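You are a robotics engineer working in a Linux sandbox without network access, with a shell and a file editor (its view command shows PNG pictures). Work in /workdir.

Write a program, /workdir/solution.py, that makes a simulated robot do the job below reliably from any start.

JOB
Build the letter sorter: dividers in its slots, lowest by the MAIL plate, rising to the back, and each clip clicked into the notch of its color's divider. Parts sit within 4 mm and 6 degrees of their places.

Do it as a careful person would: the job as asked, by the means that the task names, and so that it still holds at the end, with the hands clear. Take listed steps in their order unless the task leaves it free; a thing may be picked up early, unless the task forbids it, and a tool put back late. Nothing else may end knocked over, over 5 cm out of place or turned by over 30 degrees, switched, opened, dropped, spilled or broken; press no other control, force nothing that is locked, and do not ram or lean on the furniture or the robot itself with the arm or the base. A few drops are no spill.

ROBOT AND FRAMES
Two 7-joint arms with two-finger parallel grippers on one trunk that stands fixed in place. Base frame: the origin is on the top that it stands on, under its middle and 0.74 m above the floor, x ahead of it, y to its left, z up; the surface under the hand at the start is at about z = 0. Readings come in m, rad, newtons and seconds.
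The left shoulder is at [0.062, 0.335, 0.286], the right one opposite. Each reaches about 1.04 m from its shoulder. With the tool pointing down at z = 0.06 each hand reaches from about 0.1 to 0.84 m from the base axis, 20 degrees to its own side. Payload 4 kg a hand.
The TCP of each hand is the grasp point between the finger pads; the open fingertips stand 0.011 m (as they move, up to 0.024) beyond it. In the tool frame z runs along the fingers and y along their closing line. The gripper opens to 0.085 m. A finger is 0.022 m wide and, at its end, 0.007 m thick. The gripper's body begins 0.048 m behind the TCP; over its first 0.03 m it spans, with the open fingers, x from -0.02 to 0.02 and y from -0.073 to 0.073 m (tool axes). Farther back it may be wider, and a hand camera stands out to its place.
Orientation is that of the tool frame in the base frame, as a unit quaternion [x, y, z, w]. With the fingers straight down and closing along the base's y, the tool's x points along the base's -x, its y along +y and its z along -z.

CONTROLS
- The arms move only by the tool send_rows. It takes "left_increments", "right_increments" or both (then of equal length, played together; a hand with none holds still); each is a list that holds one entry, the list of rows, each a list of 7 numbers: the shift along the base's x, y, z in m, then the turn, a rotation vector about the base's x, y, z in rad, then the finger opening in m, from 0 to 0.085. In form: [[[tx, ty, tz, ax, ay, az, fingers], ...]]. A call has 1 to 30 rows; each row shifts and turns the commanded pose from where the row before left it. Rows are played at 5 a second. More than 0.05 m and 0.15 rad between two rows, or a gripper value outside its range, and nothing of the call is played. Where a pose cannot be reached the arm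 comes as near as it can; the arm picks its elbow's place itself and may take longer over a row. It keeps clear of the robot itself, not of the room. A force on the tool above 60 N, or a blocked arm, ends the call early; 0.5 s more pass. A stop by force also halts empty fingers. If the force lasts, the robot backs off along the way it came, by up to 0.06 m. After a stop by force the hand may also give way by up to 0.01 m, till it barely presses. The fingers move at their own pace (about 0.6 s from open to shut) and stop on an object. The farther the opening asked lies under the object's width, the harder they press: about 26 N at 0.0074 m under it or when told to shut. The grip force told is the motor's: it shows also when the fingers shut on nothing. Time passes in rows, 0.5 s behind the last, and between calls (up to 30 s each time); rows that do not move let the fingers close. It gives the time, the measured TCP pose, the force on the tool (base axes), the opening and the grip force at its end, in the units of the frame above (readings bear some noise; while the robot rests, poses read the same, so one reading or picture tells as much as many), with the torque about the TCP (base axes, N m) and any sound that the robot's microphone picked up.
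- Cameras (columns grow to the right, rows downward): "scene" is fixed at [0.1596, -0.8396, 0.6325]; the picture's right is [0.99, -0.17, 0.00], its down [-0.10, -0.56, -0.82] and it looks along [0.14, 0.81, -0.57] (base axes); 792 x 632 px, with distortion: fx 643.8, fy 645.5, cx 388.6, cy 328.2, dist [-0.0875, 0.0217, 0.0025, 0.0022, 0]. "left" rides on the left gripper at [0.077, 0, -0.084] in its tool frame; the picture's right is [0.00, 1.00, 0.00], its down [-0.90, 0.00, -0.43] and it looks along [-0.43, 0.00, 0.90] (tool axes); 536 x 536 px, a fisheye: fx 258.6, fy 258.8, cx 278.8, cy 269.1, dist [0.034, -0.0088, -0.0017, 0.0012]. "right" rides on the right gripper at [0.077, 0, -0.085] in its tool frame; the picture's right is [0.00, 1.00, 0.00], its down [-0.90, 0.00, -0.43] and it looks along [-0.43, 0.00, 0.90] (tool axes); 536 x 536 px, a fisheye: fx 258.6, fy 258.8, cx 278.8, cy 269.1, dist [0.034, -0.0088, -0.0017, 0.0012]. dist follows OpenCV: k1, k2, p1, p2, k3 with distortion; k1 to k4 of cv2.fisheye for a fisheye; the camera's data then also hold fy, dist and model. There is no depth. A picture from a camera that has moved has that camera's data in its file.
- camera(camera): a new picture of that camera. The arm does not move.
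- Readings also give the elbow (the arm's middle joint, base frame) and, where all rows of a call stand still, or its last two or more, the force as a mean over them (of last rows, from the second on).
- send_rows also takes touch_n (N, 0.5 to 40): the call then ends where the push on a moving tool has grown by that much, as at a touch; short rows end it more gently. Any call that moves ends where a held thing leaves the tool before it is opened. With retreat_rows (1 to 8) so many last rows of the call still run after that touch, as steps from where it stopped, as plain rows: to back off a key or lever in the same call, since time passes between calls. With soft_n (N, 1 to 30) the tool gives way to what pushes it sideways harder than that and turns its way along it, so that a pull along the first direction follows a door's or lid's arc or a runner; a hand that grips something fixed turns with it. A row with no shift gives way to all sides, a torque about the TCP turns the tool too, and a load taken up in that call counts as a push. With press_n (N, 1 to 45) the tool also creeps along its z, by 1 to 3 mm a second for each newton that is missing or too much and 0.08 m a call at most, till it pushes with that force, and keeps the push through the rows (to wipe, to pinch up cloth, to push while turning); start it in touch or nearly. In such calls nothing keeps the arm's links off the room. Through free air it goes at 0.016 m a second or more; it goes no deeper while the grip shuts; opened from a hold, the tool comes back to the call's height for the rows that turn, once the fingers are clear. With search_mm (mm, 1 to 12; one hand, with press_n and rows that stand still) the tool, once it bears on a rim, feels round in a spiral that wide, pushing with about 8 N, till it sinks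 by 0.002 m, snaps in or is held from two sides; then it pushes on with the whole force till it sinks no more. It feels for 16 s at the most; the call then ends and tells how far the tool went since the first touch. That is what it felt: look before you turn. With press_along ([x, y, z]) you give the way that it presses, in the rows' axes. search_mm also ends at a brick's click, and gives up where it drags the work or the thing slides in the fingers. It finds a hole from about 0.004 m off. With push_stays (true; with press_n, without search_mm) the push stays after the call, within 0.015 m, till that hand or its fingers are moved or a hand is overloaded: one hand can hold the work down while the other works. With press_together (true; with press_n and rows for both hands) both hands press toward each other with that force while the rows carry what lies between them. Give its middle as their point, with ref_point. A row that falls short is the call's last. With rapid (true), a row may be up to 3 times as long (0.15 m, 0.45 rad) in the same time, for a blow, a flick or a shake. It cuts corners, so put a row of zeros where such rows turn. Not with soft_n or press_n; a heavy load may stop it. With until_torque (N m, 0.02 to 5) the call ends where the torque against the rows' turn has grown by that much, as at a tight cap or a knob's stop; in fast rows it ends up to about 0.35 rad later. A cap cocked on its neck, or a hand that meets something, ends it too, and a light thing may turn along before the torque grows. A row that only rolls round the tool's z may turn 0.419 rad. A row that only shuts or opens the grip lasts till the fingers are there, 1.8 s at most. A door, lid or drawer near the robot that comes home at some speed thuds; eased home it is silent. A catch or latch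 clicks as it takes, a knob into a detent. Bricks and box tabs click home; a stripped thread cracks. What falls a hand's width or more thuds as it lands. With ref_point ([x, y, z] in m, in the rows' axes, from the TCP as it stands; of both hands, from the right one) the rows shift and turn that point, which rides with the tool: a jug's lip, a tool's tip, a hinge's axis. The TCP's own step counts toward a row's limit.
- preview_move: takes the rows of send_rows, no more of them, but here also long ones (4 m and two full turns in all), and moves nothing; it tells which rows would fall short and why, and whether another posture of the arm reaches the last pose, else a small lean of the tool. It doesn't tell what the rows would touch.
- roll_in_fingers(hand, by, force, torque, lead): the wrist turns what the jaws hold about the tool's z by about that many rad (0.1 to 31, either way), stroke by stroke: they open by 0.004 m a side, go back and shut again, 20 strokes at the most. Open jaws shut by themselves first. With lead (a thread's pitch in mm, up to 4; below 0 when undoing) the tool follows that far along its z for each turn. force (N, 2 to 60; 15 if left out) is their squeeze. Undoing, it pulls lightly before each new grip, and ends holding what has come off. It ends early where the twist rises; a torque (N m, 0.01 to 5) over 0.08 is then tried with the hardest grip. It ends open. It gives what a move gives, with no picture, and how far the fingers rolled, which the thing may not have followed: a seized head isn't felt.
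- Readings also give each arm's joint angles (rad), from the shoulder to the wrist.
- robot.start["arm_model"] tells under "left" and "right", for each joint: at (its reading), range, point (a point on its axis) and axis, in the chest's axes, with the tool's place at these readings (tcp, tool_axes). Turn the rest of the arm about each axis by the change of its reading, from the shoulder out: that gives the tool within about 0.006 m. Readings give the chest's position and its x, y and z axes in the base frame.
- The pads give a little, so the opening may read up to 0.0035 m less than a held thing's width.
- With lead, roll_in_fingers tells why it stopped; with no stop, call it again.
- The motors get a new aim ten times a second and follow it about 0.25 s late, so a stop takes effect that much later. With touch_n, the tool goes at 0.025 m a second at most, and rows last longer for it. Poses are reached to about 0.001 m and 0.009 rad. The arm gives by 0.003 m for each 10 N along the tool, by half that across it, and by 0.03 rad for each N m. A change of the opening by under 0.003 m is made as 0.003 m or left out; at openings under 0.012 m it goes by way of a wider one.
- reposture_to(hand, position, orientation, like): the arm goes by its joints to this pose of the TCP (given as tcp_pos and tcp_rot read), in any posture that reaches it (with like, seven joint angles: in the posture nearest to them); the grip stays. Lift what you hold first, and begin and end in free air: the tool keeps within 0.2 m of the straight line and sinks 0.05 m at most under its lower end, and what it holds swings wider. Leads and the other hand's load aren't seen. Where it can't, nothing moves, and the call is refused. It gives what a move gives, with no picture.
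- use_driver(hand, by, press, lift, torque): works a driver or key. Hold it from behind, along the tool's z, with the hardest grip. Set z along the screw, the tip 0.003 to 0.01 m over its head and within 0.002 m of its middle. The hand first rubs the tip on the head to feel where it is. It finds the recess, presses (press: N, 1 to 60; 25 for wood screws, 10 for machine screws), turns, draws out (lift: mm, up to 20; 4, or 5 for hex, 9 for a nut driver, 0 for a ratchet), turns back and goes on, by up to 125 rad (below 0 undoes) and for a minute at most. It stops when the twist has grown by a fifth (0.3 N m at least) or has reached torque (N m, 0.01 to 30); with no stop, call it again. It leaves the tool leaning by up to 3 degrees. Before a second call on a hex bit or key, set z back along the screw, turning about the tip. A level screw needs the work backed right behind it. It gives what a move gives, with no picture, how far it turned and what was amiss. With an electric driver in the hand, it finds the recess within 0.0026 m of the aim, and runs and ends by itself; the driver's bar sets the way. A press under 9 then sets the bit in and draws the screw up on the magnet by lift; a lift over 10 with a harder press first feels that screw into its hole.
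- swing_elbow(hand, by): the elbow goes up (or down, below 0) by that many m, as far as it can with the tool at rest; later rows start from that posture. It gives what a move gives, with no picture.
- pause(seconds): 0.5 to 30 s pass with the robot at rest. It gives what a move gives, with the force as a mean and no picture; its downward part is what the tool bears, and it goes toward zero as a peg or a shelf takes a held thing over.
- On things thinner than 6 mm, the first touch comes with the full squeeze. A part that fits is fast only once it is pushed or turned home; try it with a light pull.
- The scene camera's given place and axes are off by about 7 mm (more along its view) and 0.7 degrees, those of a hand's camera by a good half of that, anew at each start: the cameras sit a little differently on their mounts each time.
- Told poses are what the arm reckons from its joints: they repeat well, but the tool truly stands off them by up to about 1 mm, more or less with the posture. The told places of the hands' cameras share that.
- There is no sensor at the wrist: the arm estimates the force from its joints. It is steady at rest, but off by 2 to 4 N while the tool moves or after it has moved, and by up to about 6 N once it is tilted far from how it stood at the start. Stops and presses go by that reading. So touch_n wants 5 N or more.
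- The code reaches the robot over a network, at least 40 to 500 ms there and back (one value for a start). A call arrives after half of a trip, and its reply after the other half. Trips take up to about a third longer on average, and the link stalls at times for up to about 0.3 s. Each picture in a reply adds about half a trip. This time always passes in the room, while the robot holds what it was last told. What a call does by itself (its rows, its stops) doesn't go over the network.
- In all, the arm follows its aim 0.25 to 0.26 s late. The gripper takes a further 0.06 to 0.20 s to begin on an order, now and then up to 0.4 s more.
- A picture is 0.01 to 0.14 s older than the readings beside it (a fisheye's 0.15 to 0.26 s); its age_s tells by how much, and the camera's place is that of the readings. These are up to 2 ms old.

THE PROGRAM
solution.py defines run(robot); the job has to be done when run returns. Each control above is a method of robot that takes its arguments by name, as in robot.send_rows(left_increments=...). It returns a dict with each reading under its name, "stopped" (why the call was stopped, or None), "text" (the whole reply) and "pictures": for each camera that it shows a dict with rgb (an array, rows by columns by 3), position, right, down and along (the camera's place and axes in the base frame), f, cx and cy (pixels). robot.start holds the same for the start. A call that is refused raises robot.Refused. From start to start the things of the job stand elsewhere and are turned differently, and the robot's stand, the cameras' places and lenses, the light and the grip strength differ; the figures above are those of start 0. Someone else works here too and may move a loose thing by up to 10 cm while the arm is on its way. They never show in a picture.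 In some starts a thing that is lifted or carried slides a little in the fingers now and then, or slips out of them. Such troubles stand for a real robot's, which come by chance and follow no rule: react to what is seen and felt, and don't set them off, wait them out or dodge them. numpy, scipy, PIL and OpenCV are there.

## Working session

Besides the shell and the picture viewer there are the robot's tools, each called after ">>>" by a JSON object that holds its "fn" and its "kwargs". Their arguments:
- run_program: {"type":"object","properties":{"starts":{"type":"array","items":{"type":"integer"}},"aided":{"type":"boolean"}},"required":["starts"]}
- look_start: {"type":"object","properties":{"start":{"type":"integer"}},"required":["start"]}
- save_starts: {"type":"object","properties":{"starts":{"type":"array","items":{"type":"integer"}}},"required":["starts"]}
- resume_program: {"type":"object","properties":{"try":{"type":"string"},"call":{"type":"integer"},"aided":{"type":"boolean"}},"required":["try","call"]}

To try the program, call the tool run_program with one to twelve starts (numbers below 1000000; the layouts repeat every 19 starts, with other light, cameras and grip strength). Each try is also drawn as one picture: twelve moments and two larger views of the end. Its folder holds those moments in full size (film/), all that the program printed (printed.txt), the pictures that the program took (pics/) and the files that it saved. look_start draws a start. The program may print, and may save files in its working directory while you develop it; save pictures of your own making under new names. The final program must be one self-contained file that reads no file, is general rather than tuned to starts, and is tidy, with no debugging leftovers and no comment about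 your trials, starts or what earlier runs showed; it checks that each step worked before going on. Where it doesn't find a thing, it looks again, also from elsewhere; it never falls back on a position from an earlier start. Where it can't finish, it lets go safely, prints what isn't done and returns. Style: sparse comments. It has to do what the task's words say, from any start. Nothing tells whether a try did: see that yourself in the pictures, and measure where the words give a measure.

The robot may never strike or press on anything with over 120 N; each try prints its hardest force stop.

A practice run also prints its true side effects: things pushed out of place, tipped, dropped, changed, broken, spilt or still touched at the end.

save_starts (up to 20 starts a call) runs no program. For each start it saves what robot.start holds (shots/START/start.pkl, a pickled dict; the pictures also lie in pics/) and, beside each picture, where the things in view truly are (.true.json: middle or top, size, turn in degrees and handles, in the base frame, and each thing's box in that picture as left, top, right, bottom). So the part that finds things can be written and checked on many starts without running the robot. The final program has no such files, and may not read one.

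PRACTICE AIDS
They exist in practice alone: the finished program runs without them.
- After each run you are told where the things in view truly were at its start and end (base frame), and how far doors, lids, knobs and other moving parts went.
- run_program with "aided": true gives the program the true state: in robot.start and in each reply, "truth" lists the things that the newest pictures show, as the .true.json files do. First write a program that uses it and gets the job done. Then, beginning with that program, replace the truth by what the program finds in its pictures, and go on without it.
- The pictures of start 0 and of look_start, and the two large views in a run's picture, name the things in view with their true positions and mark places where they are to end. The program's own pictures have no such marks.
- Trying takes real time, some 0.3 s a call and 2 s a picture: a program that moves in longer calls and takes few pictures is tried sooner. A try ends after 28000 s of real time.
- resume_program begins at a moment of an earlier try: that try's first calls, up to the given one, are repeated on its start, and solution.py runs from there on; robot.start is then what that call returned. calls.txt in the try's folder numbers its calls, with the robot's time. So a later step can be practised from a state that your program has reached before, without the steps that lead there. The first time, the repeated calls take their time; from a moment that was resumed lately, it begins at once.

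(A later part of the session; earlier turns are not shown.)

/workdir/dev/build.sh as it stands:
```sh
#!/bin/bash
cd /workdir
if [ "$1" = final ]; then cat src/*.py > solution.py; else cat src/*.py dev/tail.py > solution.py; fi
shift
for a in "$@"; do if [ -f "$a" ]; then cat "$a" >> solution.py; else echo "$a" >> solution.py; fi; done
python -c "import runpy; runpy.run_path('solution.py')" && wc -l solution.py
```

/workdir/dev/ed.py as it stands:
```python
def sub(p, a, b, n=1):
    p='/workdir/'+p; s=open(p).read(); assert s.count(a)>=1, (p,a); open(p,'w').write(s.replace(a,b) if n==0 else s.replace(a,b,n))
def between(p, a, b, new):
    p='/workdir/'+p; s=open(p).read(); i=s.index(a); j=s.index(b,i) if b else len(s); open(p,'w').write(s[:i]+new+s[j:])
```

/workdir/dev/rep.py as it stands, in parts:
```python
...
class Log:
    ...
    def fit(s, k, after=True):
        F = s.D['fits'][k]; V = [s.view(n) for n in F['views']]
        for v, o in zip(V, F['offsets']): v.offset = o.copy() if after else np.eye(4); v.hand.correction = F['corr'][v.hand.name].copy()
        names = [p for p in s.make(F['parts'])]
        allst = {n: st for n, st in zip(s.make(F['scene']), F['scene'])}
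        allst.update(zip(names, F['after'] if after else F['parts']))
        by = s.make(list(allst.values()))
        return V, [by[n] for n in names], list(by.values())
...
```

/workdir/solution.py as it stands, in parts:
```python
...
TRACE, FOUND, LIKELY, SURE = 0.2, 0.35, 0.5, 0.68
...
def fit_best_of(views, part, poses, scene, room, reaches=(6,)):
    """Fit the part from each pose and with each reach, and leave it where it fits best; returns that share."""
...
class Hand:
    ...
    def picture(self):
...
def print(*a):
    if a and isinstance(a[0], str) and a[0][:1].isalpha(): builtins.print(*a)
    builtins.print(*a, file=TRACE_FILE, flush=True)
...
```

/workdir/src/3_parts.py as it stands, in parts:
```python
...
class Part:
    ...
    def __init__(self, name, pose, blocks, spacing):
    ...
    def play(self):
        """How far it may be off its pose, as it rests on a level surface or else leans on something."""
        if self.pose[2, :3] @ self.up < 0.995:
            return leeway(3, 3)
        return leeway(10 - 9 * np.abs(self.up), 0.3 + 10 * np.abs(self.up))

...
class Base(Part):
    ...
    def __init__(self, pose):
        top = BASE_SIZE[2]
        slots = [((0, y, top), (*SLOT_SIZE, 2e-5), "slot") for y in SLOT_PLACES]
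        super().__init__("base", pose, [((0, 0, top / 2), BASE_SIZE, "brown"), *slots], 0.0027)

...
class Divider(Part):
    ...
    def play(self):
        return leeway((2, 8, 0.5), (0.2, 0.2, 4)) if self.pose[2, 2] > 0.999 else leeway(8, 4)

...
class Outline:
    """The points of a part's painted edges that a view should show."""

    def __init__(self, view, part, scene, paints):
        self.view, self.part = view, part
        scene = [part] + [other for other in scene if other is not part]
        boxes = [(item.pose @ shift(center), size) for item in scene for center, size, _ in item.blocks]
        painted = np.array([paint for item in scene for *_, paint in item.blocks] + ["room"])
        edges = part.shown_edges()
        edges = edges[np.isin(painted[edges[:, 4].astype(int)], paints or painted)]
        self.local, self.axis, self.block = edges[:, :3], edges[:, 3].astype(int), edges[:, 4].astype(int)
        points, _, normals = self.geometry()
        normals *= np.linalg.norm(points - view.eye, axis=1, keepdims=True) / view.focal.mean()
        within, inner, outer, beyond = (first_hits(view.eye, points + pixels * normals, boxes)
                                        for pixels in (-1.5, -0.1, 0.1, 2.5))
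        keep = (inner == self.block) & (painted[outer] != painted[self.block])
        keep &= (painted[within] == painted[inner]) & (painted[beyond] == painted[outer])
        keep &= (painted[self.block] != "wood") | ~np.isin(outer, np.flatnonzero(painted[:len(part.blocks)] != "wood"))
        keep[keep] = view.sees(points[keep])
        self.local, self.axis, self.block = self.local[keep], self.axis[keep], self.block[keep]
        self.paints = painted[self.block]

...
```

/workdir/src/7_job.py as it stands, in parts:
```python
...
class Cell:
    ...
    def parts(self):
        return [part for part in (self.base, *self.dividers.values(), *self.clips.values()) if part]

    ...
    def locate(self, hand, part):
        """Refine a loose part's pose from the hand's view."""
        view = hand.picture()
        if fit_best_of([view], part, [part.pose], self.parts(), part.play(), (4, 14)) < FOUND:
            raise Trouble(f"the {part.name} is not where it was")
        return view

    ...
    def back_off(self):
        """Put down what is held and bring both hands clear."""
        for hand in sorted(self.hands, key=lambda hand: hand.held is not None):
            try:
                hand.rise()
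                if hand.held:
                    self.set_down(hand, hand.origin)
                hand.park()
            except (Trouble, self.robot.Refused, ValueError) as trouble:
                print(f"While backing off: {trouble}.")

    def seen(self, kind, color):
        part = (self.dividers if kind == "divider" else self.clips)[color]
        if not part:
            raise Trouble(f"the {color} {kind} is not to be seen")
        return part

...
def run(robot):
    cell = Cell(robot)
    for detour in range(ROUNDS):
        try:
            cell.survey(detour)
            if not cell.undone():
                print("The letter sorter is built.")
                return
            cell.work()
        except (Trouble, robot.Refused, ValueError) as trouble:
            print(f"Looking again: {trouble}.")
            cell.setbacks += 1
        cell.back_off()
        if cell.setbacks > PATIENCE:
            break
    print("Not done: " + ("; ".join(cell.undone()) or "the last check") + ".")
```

```bash
cd /workdir && grep -v "divider 0\.\(065\|081\|097\|113\)\|other posture\|red clip  \[\|yellow clip  \[\|blue clip  \[" runs/030_start3/trace.txt | cut -c1-170
```

```text
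  1144 back_off 
  1230 surveyed cpu 12 views..10 corr [[-2.1, -0.2, -6.9, -0.5, 0.3, -0.2], [1.0, -4.2, -11.8, -0.1, 0.7, 0.2]]
        base  [261.8  39.7   0.9] yaw -89.9 up [-0.  0.  1.] ['red divider', 'yellow divider', 'green divider', 'blue divider']
        green clip  [259.2  -2.1  36.5] yaw 84.3 up [0. 0. 1.] []
  1230 mount_clip green clip green divider
       plans 0 cpu 0.0 []
       plans 0 cpu 0.1 []
       plans 0 cpu 0.0 []
       plans 0 cpu 0.1 []
  1230 free_clip green clip
       plans 8 cpu 0.6 [(1.02, 'left', [0.0, 9.0, 22.0], 8, [0.16, -0.11, 0.01])]
       plans 81 cpu 0.5 [(1.75, 'right', [34.0, 0.0, 3.0], 0, [0.25, 0.04, 0.09])]
       plans 0 cpu 0.1 []
       plans 86 cpu 0.6 [(1.83, 'left', [34.0, 0.0, 3.0], 0, [0.28, 0.04, 0.11])]
      fit#0 [11] yellow divider 0.85 [0.0, -0.1, 0.0, -0.0, -0.0, 0.3]
      fit#1 [11] yellow divider 0.86 [0.0, -0.1, 0.0, -0.0, -0.0, 0.3]
      fit#2 [12] yellow divider 0.83 [0.1, -0.5, 0.0, 0.0, 0.0, -0.2]
      fit#3 [12] yellow divider 0.83 [0.0, -0.6, 0.0, 0.0, 0.0, -0.2]
       settle [0.3, -0.8, 0.1, -0.1, -0.0, 0.2]
       settle [-0.2, 0.2, -0.3, 0.0, 0.0, -0.2]
       shut to 0.0 reads 4.1 [-0.7, -0.4, -2.2]
       grip left 0.0041 22.2 [-0.7, -0.4, -2.2]
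      fit#4 [13, 14, 15, 16] green clip 0.00 [0.0, 0.0, 0.0, 0.0, 0.0, 0.0]
      fit#5 [13, 14, 15, 16] green clip 0.58 [1.0, -3.2, 0.0, 0.0, 0.0, -0.2]
      fit#6 [13, 14, 15, 16] green clip 0.58 [1.7, 0.2, 6.4, 0.0, 3.8, -0.0]
      fit#7 [13, 14, 15, 16] green clip 0.90 [-1.1, 0.0, 0.3, -0.0, -0.0, 2.4]
       plans 4 cpu 1.1 [(1.03, 'right', [0.0, 9.0, 22.0], 8, [0.39, 0.13, 0.01])]
      fit#8 [17] green clip 0.66 [0.3, -0.2, 0.0, 0.0, 0.0, -0.7]
      fit#9 [17] green clip 0.65 [0.3, -0.2, 0.0, 0.0, 0.0, -0.7]
      fit#10 [18] green clip 0.00 [0.0, -0.0, 0.0, -0.0, -0.0, -0.0]
      fit#11 [18] green clip 0.00 [0.0, -0.0, 0.0, -0.0, -0.0, 0.0]
Looking again: the green clip is not where it was.
  1329 back_off 
  1337 set_down left
       low way True z [150. 220. 380.] n 55
       settle [-0.0, 0.1, 0.3, 0.2, 0.0, -0.1]
       feel 34.6 of 45.0 off [0.0, 1.0, 0.1] 
  1442 surveyed cpu 12 views..29 corr [[-2.1, -0.2, -6.9, -0.5, 0.3, -0.2], [1.0, -4.2, -11.8, -0.1, 0.7, 0.2]]
        base  [262.   39.9   0.2] yaw -90.0 up [-0.  0.  1.] ['red divider', 'green divider', 'blue divider', 'yellow divider']
        green clip  [259.7  -2.8  36.5] yaw 86.5 up [0. 0. 1.] []
  1442 mount_clip green clip green divider
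       plans 0 cpu 0.0 []
       plans 0 cpu 0.1 []
       plans 0 cpu 0.0 []
       plans 0 cpu 0.1 []
  1442 free_clip green clip
       plans 8 cpu 0.6 [(1.05, 'left', [0.0, 6.0, 18.0], 15, [0.2, -0.13, 0.01])]
       plans 81 cpu 0.5 [(1.65, 'right', [-34.0, 0.0, 3.0], 0, [0.25, 0.04, 0.09])]
       plans 0 cpu 0.1 []
       plans 86 cpu 0.5 [(1.84, 'left', [34.0, 0.0, 3.0], 0, [0.28, 0.04, 0.11])]
      fit#12 [30] yellow divider 0.86 [-0.0, 0.9, -0.0, -0.0, 0.0, -0.5]
      fit#13 [30] yellow divider 0.88 [0.0, 0.8, 0.0, -0.0, 0.0, -0.5]
      fit#14 [31] yellow divider 0.85 [-0.0, -0.4, -0.0, 0.0, 0.0, 0.4]
      fit#15 [31] yellow divider 0.85 [-0.0, -0.4, -0.0, 0.0, 0.0, 0.4]
       settle [-0.5, -0.2, -0.1, 0.0, -0.0, 0.1]
       settle [-0.6, -0.4, 0.6, 0.0, -0.0, 0.1]
       shut to 0.0 reads 4.1 [-0.6, 1.4, -1.0]
       grip left 0.0041 22.2 [-0.6, 1.4, -1.0]
      fit#16 [32, 33, 34, 35] green clip 0.00 [0.0, 0.0, 0.0, 0.0, 0.0, 0.0]
      fit#17 [32, 33, 34, 35] green clip 0.56 [1.9, -5.1, 0.0, 0.0, 0.0, -5.1]
      fit#18 [32, 33, 34, 35] green clip 0.66 [3.0, 0.0, 5.2, 0.0, 10.7, 0.0]
      fit#19 [32, 33, 34, 35] green clip 0.83 [-1.5, -0.7, 0.3, -0.0, 0.0, 3.6]
       plans 4 cpu 1.2 [(1.02, 'right', [0.0, 9.0, 22.0], 8, [0.39, 0.13, 0.01])]
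      fit#20 [36] green clip 0.65 [0.6, -0.2, -0.0, -0.0, 0.0, 0.1]
      fit#21 [36] green clip 0.65 [0.6, -0.2, -0.0, -0.0, 0.0, 0.0]
      fit#22 [37] green clip 0.00 [0.0, -0.0, 0.0, 0.0, 0.0, -0.0]
      fit#23 [37] green clip 0.00 [0.0, -0.0, 0.0, 0.0, 0.0, -0.0]
Looking again: the green clip is not where it was.
  1542 back_off 
  1550 set_down left
       low way True z [149. 219. 380.] n 55
       settle [0.1, -0.5, -0.4, -0.3, 0.3, -0.2]
       feel 35.5 of 45.0 off [0.4, 0.0, 1.0] 
  1676 surveyed cpu 19 views..48 corr [[-2.1, -0.2, -6.9, -0.5, 0.3, -0.2], [1.0, -4.2, -11.8, -0.1, 0.7, 0.2]]
        base  [261.8  39.8   0.8] yaw -90.0 up [-0.  0.  1.] ['red divider', 'green divider', 'blue divider', 'yellow divider']
        green clip  [260.6  -4.3  42.8] yaw -82.2 up [-0.84 -0.15 -0.53] []
  1676 mount_clip green clip green divider
       plans 0 cpu 0.0 []
       plans 0 cpu 0.1 []
       plans 0 cpu 0.0 []
       plans 0 cpu 0.1 []
  1676 free_clip green clip
       plans 0 cpu 0.1 []
       plans 24 cpu 0.4 [(2.24, 'left', [-34.0, 0.0, 3.0], 1, [0.25, 0.04, 0.09])]
       plans 0 cpu 0.1 []
       plans 86 cpu 0.7 [(2.28, 'left', [34.0, 0.0, 3.0], 0, [0.28, 0.04, 0.11])]
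      fit#24 [49] yellow divider 0.82 [0.0, 1.0, -0.0, -0.0, -0.0, -0.2]
      fit#25 [49] yellow divider 0.82 [0.0, 1.0, -0.0, -0.0, -0.0, -0.2]
      fit#26 [50] yellow divider 0.79 [0.2, -0.9, 0.0, 0.0, -0.0, 0.2]
      fit#27 [50] yellow divider 0.80 [0.3, -0.9, 0.0, 0.0, -0.0, 0.2]
       settle [-1.2, 0.2, 0.1, 0.2, 0.2, -0.1]
       settle [0.3, -0.1, -0.6, 0.1, -0.2, 0.0]
       shut to 0.0 reads 4.1 [0.1, -0.7, -0.3]
       grip left 0.0041 22.3 [0.1, -0.7, -0.3]
      fit#28 [51, 52, 53, 54] green clip 0.00 [-0.0, 0.0, 0.0, 0.0, 0.0, 0.0]
      fit#29 [51, 52, 53, 54] green clip 0.37 [-1.3, 0.0, -1.2, 0.0, -6.5, 0.0]
      fit#30 [51, 52, 53, 54] green clip 0.57 [-0.1, -0.7, 0.1, 0.0, -0.0, 2.8]
      fit#31 [51, 52, 53, 54] green clip 0.26 [1.0, -2.6, 0.0, -0.0, 0.0, -3.6]
      fit#32 [51, 52, 53, 54] green clip 0.74 [0.7, 0.2, 4.1, 0.0, 11.8, -0.0]
      fit#33 [51, 52, 53, 54] green clip 0.36 [-2.6, 0.1, 1.4, 0.0, 1.5, 0.0]
      fit#34 [51, 52, 53, 54] green clip 0.88 [-0.6, -0.6, 0.2, 0.0, 0.0, 2.9]
      fit#35 [51, 52, 53, 54] green clip 0.35 [-16.7, -5.1, 0.3, 0.0, -0.0, -1.5]
       plans 4 cpu 1.5 [(1.37, 'right', [0.0, 9.0, 22.0], 8, [0.38, 0.18, 0.01])]
      fit#36 [55] green clip 0.69 [-0.4, -0.1, 0.0, 0.0, 0.0, 0.1]
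      fit#37 [55] green clip 0.69 [-0.4, -0.1, 0.0, 0.0, 0.0, 0.1]
      fit#38 [56] green clip 0.00 [0.0, 0.0, 0.0, 0.0, 0.0, 0.0]
      fit#39 [56] green clip 0.00 [0.0, 0.0, 0.0, 0.0, 0.0, 0.0]
Looking again: the green clip is not where it was.
  1790 back_off 
  1798 set_down left
       low way True z [150. 221. 380.] n 55
       settle [0.1, 0.2, 0.0, -0.1, -0.1, 0.2]
       feel 22.0 of 45.0 off [-0.7, -0.7, 11.2] 
  1904 surveyed cpu 15 views..67 corr [[-2.1, -0.2, -6.9, -0.5, 0.3, -0.2], [1.0, -4.2, -11.8, -0.1, 0.7, 0.2]]
        base  [261.5  39.1   0.9] yaw -90.0 up [-0. -0.  1.] ['red divider', 'green divider', 'blue divider', 'yellow divider']
        green clip  [260.7  -3.8  39. ] yaw -95.8 up [-0.82 -0.05  0.57] []
  1904 mount_clip green clip green divider
       plans 0 cpu 0.0 []
       plans 0 cpu 0.1 []
       plans 0 cpu 0.0 []
       plans 0 cpu 0.1 []
  1904 free_clip green clip
       plans 2 cpu 0.2 [(2.9, 'right', [-24.0, -9.0, 0.0], 35, [0.29, -0.34, 0.02])]
       plans 122 cpu 0.7 [(1.87, 'right', [34.0, 0.0, 3.0], 1, [0.25, 0.04, 0.09])]
       plans 0 cpu 0.1 []
       plans 86 cpu 0.5 [(2.51, 'right', [-34.0, 0.0, 3.0], 0, [0.28, 0.04, 0.11])]
      fit#40 [68] yellow divider 0.82 [0.0, 1.1, 0.0, -0.0, -0.0, -0.4]
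      fit#41 [68] yellow divider 0.80 [0.0, 1.1, 0.0, -0.0, -0.0, -0.4]
      fit#42 [69] yellow divider 0.82 [-0.4, -0.7, -0.0, 0.0, 0.0, 0.3]
      fit#43 [69] yellow divider 0.82 [-0.5, -0.7, -0.0, 0.0, 0.0, 0.3]
       settle [-0.9, -0.3, -0.9, -0.1, 0.1, 0.2]
       settle [-0.6, 0.1, 0.1, -0.0, 0.1, -0.1]
       shut to 0.0 reads 4.1 [-0.9, 1.5, -1.8]
       grip left 0.0041 22.7 [-0.9, 1.5, -1.8]
      fit#44 [70, 71, 72, 73] green clip 0.00 [0.0, 0.0, 0.0, 0.0, 0.0, 0.0]
      fit#45 [70, 71, 72, 73] green clip 0.35 [1.8, -7.6, 0.0, 0.0, 0.0, -1.8]
      fit#46 [70, 71, 72, 73] green clip 0.81 [2.2, 0.2, 5.3, 0.0, 9.9, 0.0]
      fit#47 [70, 71, 72, 73] green clip 0.79 [1.3, -1.6, 0.1, 0.0, -0.0, 3.7]
       plans 2 cpu 0.3 [(2.37, 'right', [0.0, 20.0, -9.0], 8, [0.39, 0.12, 0.01])]
      fit#48 [74] green clip 0.65 [1.2, 0.0, 2.6, -0.0, 4.3, 0.0]
      fit#49 [74] green clip 0.74 [1.1, 0.0, 2.7, -0.0, 3.0, 0.0]
      fit#50 [75] green clip 0.57 [0.2, 0.0, 0.5, 0.0, 2.2, -0.0]
      fit#51 [75] green clip 0.55 [0.1, 0.1, 0.5, 0.0, 2.3, -0.0]
       settle [0.3, -0.0, -0.2, 0.2, 0.1, -0.1]
       settle [0.5, -0.0, 1.0, 0.4, 0.1, -0.1]
       shut to 28.0 reads 41.3 [-2.3, 0.5, 2.0]
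Looking again: the fingers did not close on the green clip.
  2018 back_off 
  2027 set_down left
       low way True z [149. 220. 380.] n 55
       settle [0.2, 0.7, 0.9, 0.6, 0.2, -0.2]
       feel 34.0 of 45.0 off [-0.9, 0.9, 2.5] 
  2144 surveyed cpu 16 views..86 corr [[-2.1, -0.2, -6.9, -0.5, 0.3, -0.2], [1.0, -4.2, -11.8, -0.1, 0.7, 0.2]]
        base  [261.9  40.    0.6] yaw -90.0 up [-0.  0.  1.] ['red divider', 'green divider', 'blue divider', 'yellow divider']
        green clip  [259.5  -4.4  42.4] yaw 105.6 up [ 0.72 -0.38  0.59] []
  2144 mount_clip green clip green divider
       plans 0 cpu 0.0 []
       plans 0 cpu 0.1 []
       plans 0 cpu 0.0 []
       plans 0 cpu 0.1 []
  2144 free_clip green clip
       plans 0 cpu 0.1 []
       plans 81 cpu 0.5 [(2.75, 'right', [-34.0, 0.0, 3.0], 0, [0.25, 0.04, 0.09])]
       plans 0 cpu 0.1 []
       plans 86 cpu 0.5 [(3.58, 'left', [-34.0, 0.0, 3.0], 0, [0.28, 0.04, 0.11])]
      fit#52 [87] yellow divider 0.92 [0.3, -0.2, 0.0, -0.0, 0.0, -0.7]
      fit#53 [87] yellow divider 0.92 [0.3, -0.2, 0.0, -0.0, 0.0, -0.7]
      fit#54 [88] yellow divider 0.83 [0.5, 0.9, 0.0, -0.0, -0.0, 0.2]
      fit#55 [88] yellow divider 0.80 [0.1, 0.9, 0.0, -0.0, -0.0, 0.3]
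       settle [-0.8, 1.2, 0.6, 0.2, -0.0, -0.0]
       settle [0.5, -0.5, -0.5, -0.4, 0.2, -0.0]
       shut to 0.0 reads 4.1 [1.1, -1.0, -1.2]
       grip left 0.0041 22.3 [1.1, -1.0, -1.2]
      fit#56 [89, 90, 91, 92] green clip 0.00 [-0.0, 0.0, -0.0, 0.0, 0.0, 0.0]
      fit#57 [89, 90, 91, 92] green clip 0.44 [4.8, -0.1, 1.2, 0.0, 5.7, 0.0]
      fit#58 [89, 90, 91, 92] green clip 0.45 [0.2, 0.6, 0.0, 0.0, 0.0, 3.7]
      fit#59 [89, 90, 91, 92] green clip 0.35 [2.5, -6.6, -0.0, 0.0, 0.0, -11.4]
      fit#60 [89, 90, 91, 92] green clip 0.59 [1.5, 0.1, 3.0, 0.0, 7.1, -0.0]
      fit#61 [89, 90, 91, 92] green clip 0.44 [4.0, -0.1, 2.3, 0.0, 1.1, 0.0]
      fit#62 [89, 90, 91, 92] green clip 0.84 [-0.3, -0.6, 0.2, 0.0, 0.0, 3.7]
      fit#63 [89, 90, 91, 92] green clip 0.39 [2.2, -8.0, -0.0, 0.0, -0.0, -17.8]
       plans 4 cpu 1.2 [(1.6, 'right', [0.0, 6.0, 18.0], 15, [0.37, 0.19, 0.01])]
      fit#64 [93] green clip 0.75 [-0.4, 0.2, -0.0, -0.0, -0.0, 0.8]
      fit#65 [93] green clip 0.74 [-0.4, 0.6, -0.0, -0.0, -0.0, 0.3]
      fit#66 [94] green clip 0.70 [0.4, -0.3, 0.0, 0.0, 0.0, -0.6]
      fit#67 [94] green clip 0.70 [0.3, -0.3, 0.0, 0.0, 0.0, -0.6]
       settle [0.3, 0.0, -0.8, -0.0, -0.2, -0.0]
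       settle [0.4, 0.1, 0.1, 0.1, 0.2, -0.0]
       shut to 28.0 reads 40.0 [-2.0, -1.0, 0.7]
       grip right 0.04 26.4 [-2.0, -1.0, 0.7]
  2248 set_down right
       low way True z [ 75. 160. 170.] n 23
       settle [0.8, 0.7, -0.2, -0.0, -0.4, 0.3]
       feel 35.5 of 45.0  
  2266 insert left yellow divider
       low way True z [140. 230. 380.] n 43
      fit#68 [95, 96] base 0.90 [0.8, 0.6, 0.2, -0.0, 0.0, -0.1]; red divider 0.63 [-0.7, -0.6, 0.2, 0.0, -0.0, -0.1]; green divider 0.79 [-0.8, -0.6, 0.2, 0.0, -0.0, -0.
      fit#69 [95, 96] base 0.92 [-0.1, -0.1, -0.1, -0.0, 0.0, 0.0]; red divider 0.64 [0.1, 0.2, -0.1, 0.2, -0.0, 0.1]; green divider 0.79 [0.0, -0.2, -0.1, 0.1, -0.0, 0.0
      fit#70 [95, 96] yellow divider 0.69 [-0.1, 0.0, -0.6, 0.0, -0.3, 0.0]
       held [33.5, -0.0, 4.4, -180.0, -0.0, 0.2] corr [0.99, -4.2, -11.84, -0.1, 0.69, 0.16]
      fit#71 [95, 96] base 0.90 [0.1, 0.1, 0.1, -0.0, 0.0, -0.0]; red divider 0.65 [-0.0, -0.1, 0.1, 0.0, -0.0, -0.0]; green divider 0.80 [-0.1, -0.1, 0.1, 0.0, -0.0, -0.
      fit#72 [95, 96] base 0.92 [-0.1, -0.1, -0.1, -0.0, 0.0, 0.0]; red divider 0.64 [0.1, 0.2, -0.1, 0.2, -0.0, 0.1]; green divider 0.80 [0.0, -0.2, -0.1, 0.1, 0.0, 0.0]
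       settle [-0.3, -0.2, -0.1, -0.1, -0.3, -0.4]
       feel 17.6 of 23.0 off [-0.1, 0.0, -0.1] 
      fit#73 [97, 98] yellow divider 0.66 [2.5, -0.0, 1.5, -0.0, 0.4, -0.0]
       in slot True
       plans 18 cpu 0.1 [(1.97, 'left', [0.0, 0.0, 23.0], 0, [0.28, 0.04, 0.1])]
      fit#74 [99] green clip 0.75 [-0.8, 0.6, -0.1, 0.0, -0.0, -1.0]
      fit#75 [99] green clip 0.74 [-0.9, 0.6, -0.1, 0.0, -0.0, -1.0]
      fit#76 [100] green clip 0.75 [0.2, -0.7, -0.2, 0.0, -0.0, 0.7]
      fit#77 [100] green clip 0.75 [0.2, -0.7, -0.2, 0.0, -0.0, 0.7]
Looking again: the green clip is the other way round.
  2323 back_off 
Not done: the green clip is not clicked on; the blue clip is not clicked on.
cpu 165 MB 522
```

```bash
cd /workdir && cat > /tmp/e3.py <<'EOF'
exec(open('/workdir/dev/ed.py').read())
sub('src/7_job.py','''        """Refine a loose part's pose from the hand's view."""
        view = hand.picture()
        if fit_best_of([view], part, [part.pose], self.parts(), part.play(), (4, 14)) < FOUND:
''','''        """Refine a loose part's pose from the hand's view, unless it is hidden from there."""
        view = hand.picture()
        hidden = len(Outline(view, part, self.parts()).local) < 20
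        if not hidden and fit_best_of([view], part, [part.pose], self.parts(), part.play(), (4, 14)) < FOUND:
''')
sub('src/3_parts.py','def __init__(self, view, part, scene, paints):','def __init__(self, view, part, scene, paints=None):')
EOF
python /tmp/e3.py && cat src/2_view.py && dev/build.sh final && awk 'length>120{print FILENAME": "FNR": "length}' solution.py; python - <<'EOF'
import ast,re,collections
src=open('/workdir/solution.py').read(); t=ast.parse(src)
words=collections.Counter(re.findall(r'[A-Za-z_]\w*',src))
for n in ast.walk(t):
    names=[]
    if isinstance(n,(ast.FunctionDef,ast.ClassDef)): names=[n.name]
    elif isinstance(n,ast.Name) and isinstance(n.ctx,ast.Store): names=[n.id]
    elif isinstance(n,ast.Attribute) and isinstance(n.ctx,ast.Store): names=[n.attr]
    for k in names:
        if words[k]==1: print('once',k,n.lineno)
for f in ast.walk(t):
    if isinstance(f,ast.FunctionDef):
        loads={n.id for n in ast.walk(f) if isinstance(n,ast.Name) and isinstance(n.ctx,ast.Load)}
        for n in ast.walk(f):
            if isinstance(n,ast.Name) and isinstance(n.ctx,ast.Store) and n.id not in loads and n.id!='_': print('unused',f.name,n.id,n.lineno)
        for a in f.args.args:
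            if a.arg not in loads and a.arg!='self': print('arg',f.name,a.arg)
EOF
grep -n "#" solution.py | grep -v "# ----"
```

```text
# ---------------------------------------------------------------- pictures

def camera_pose(picture):
    axes = np.column_stack([picture["right"], picture["down"], picture["along"]])
    return frame(Rotation.from_matrix(axes).as_matrix(), picture["position"])


def behind_balls(eye, points, balls):
    rays = points - eye
    centers = balls[:, :3] - eye
    along = unit(rays) @ centers.T
    aside = (centers ** 2).sum(1) - along ** 2
    nearer = along < np.linalg.norm(rays, axis=1, keepdims=True)
    return ((aside < (balls[:, 3] + 0.001) ** 2) & (along > 0.02) & nearer).any(1)


def first_hits(eye, points, boxes):
    """The box that each ray from the eye through a point meets first, or -1."""
    poses, halves = np.array([pose for pose, _ in boxes]), np.array([size for _, size in boxes])[:, None] / 2
    start = (eye - poses[:, None, :3, 3]) @ poses[:, :3, :3]
    rays = (points - eye) @ poses[:, :3, :3] + 1e-12
    near, far = (-halves - start) / rays, (halves - start) / rays
    enter, leave = np.minimum(near, far).max(2), np.maximum(near, far).min(2)
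    enter[(enter > leave) | (enter < 0)] = np.inf
    return np.where(np.isfinite(enter.min(0)), enter.argmin(0), -1)


def likeness(rgb, paint):
    """How much each pixel looks like the paint; for a slot, how dark it is."""
    if paint == "slot":
        return -np.log(rgb.mean(-1) + 0.03)
    lowest, highest, saturation = PAINTS[paint]
    red, green, blue = np.moveaxis(np.log(rgb + 0.03), -1, 0)
    hue = np.degrees(np.arctan2(blue - green, red - green))
    within = np.clip(np.minimum(hue - lowest, highest - hue) / 4 + 0.5, 0, 1)
    return within * np.clip(2 * np.hypot(red - green, blue - green) / saturation - 1, 0, 1)


class View:
    """A picture of a hand's fisheye camera, balanced so that the desk is white."""

    def __init__(self, picture, hand):
        self.hand = hand
        self.told = camera_pose(picture)
        self.offset = np.eye(4)
        self.focal = np.array([picture["f"], picture["fy"]])
        self.center = np.array([picture["cx"], picture["cy"]])
        self.distortion = np.r_[picture["dist"][::-1], 1.0]
        self.rgb = picture["rgb"].astype(np.float32)
        white = self.white()
        self.glare = (np.median(self.rgb, axis=2) > min(1.15 * white.mean(), 250)).astype(np.float32)
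        self.rgb /= white
        self.opening = hand.width
        self.robot = np.vstack([TRUNK, hand.arm_balls()[:-9], hand.other.arm_balls(),
                                placed(hand.other.pose, gripper_balls(hand.other.width))])
        self.cover, self.maps = None, {}

    def white(self):
        pixels = self.rgb[::4, ::4].reshape(-1, 3)
        pale = pixels[pixels.min(1) > 0.72 * pixels.max(1)]
        bright = pale[pale.sum(1) > 0.7 * np.percentile(pale.sum(1), 90)]
        return np.median(bright, 0)

    @property
    def pose(self):
        return self.told @ self.offset @ self.hand.correction

    @property
    def tool(self):
        return self.told @ self.offset @ inverse(self.hand.mount)

    @property
    def eye(self):
        return self.pose[:3, 3]

    def nudge(self, motion):
        self.offset = self.offset @ motion

    def project(self, points):
        pose = self.pose
        local = (points - pose[:3, 3]) @ pose[:3, :3]
        radius = np.hypot(local[..., 0], local[..., 1]) + 1e-12
        angle = np.arctan2(radius, local[..., 2])
        scale = angle * np.polyval(self.distortion, angle ** 2) / radius
        return local[..., :2] * scale[..., None] * self.focal + self.center

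    def sample(self, pixels, image=None):
        pixels = pixels.astype(np.float32)
        return cv2.remap(self.rgb if image is None else image, pixels[..., 0], pixels[..., 1], cv2.INTER_LINEAR)

    def likeness(self, paint):
        if paint not in self.maps:
            self.maps[paint] = likeness(self.rgb, paint).astype(np.float32)
        return self.maps[paint]

    def in_picture(self, pixels):
        inside = (pixels > 4).all(-1) & (pixels < np.array(self.rgb.shape[1::-1]) - 5).all(-1)
        return inside & (np.linalg.norm((pixels - self.center) / self.focal, axis=-1) < 1.08)

    def sees(self, points):
        own = carry(inverse(self.tool), np.vstack([self.eye, points]))
        hidden = behind_balls(own[0], own[1:], gripper_balls(self.opening)) | behind_balls(self.eye, points, self.robot)
        return self.in_picture(self.project(points)) & ~hidden

    def open_pixels(self):
        """1 where the picture shows the room rather than the robot."""
        if self.cover is None:
            rows, columns = np.indices(self.rgb.shape[:2])
            self.cover = self.in_picture(np.dstack([columns, rows])).astype(np.float32)
            balls = np.vstack([placed(self.tool, gripper_balls(self.opening)), self.robot])
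            ranges = np.linalg.norm(balls[:, :3] - self.eye, axis=1)
            ahead = (balls[:, :3] - self.eye) @ self.pose[:3, 2] > 0.25 * ranges
            circle = np.exp(1j * np.linspace(0, 2 * np.pi, 12, endpoint=False))
            for ball in balls[ahead & (ranges > 1.8 * balls[:, 3])]:
                a = unit(np.cross(ball[:3] - self.eye, self.pose[:3, 0]))
                b = unit(np.cross(ball[:3] - self.eye, a))
                rim = ball[:3] + (ball[3] + 0.003) * (np.outer(circle.real, a) + np.outer(circle.imag, b))
                cv2.fillConvexPoly(self.cover, self.project(rim).astype(np.int32), 0)
        return self.cover
1853 solution.py
once run 1838
16:# Hue range in degrees, and the saturation from which a pixel counts fully.
37:# Shares of a part's outline that a picture has to bear out.
1547:                # Something may merely hide it.
```

```bash
cd /workdir/dev && cat > t54.py <<'EOF'
exec(open('rep.py').read())
import re,sys
# how many outline points do ordinary locate views predict?
out=[]
for run in ('028_start2','028_start9','028_start11','023_start30','023_start31'):
    L=Log(run); seen=set()
    for k,F in enumerate(L.D['fits']):
        if len(F['views'])==1 and len(F['parts'])==1 and F['views'][0] not in seen:
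            seen.add(F['views'][0]); V,P,S=L.fit(k,False); out.append((len(Outline(V[0],P[0],S).local),P[0].name,run,k)); L.cache.clear()
out.sort(); print(len(out),out[:8],out[len(out)//2])
EOF
timeout 200 python t54.py
```

```text
152 [(54, 'blue clip', '023_start30', 67), (55, 'blue clip', '028_start11', 113), (63, 'yellow clip', '023_start30', 49), (64, 'blue clip', '023_start31', 67), (64, 'red clip', '028_start9', 58), (65, 'yellow clip', '023_start31', 51), (66, 'green clip', '023_start31', 60), (69, 'green clip', '023_start30', 60)] (125, 'blue clip', '023_start31', 63)
```

```bash
cd /workdir && cat > /tmp/e4.py <<'EOF'
exec(open('/workdir/dev/ed.py').read())
sub('src/7_job.py','except (Trouble, self.robot.Refused, ValueError) as trouble:','except (Trouble, self.robot.Refused, ValueError, cv2.error) as trouble:')
sub('src/7_job.py','except (Trouble, robot.Refused, ValueError) as trouble:','except (Trouble, robot.Refused, ValueError, cv2.error) as trouble:')
EOF
python /tmp/e4.py && cp -r src bak/src_032 && dev/build.sh dev
```

```text
1955 solution.py
```

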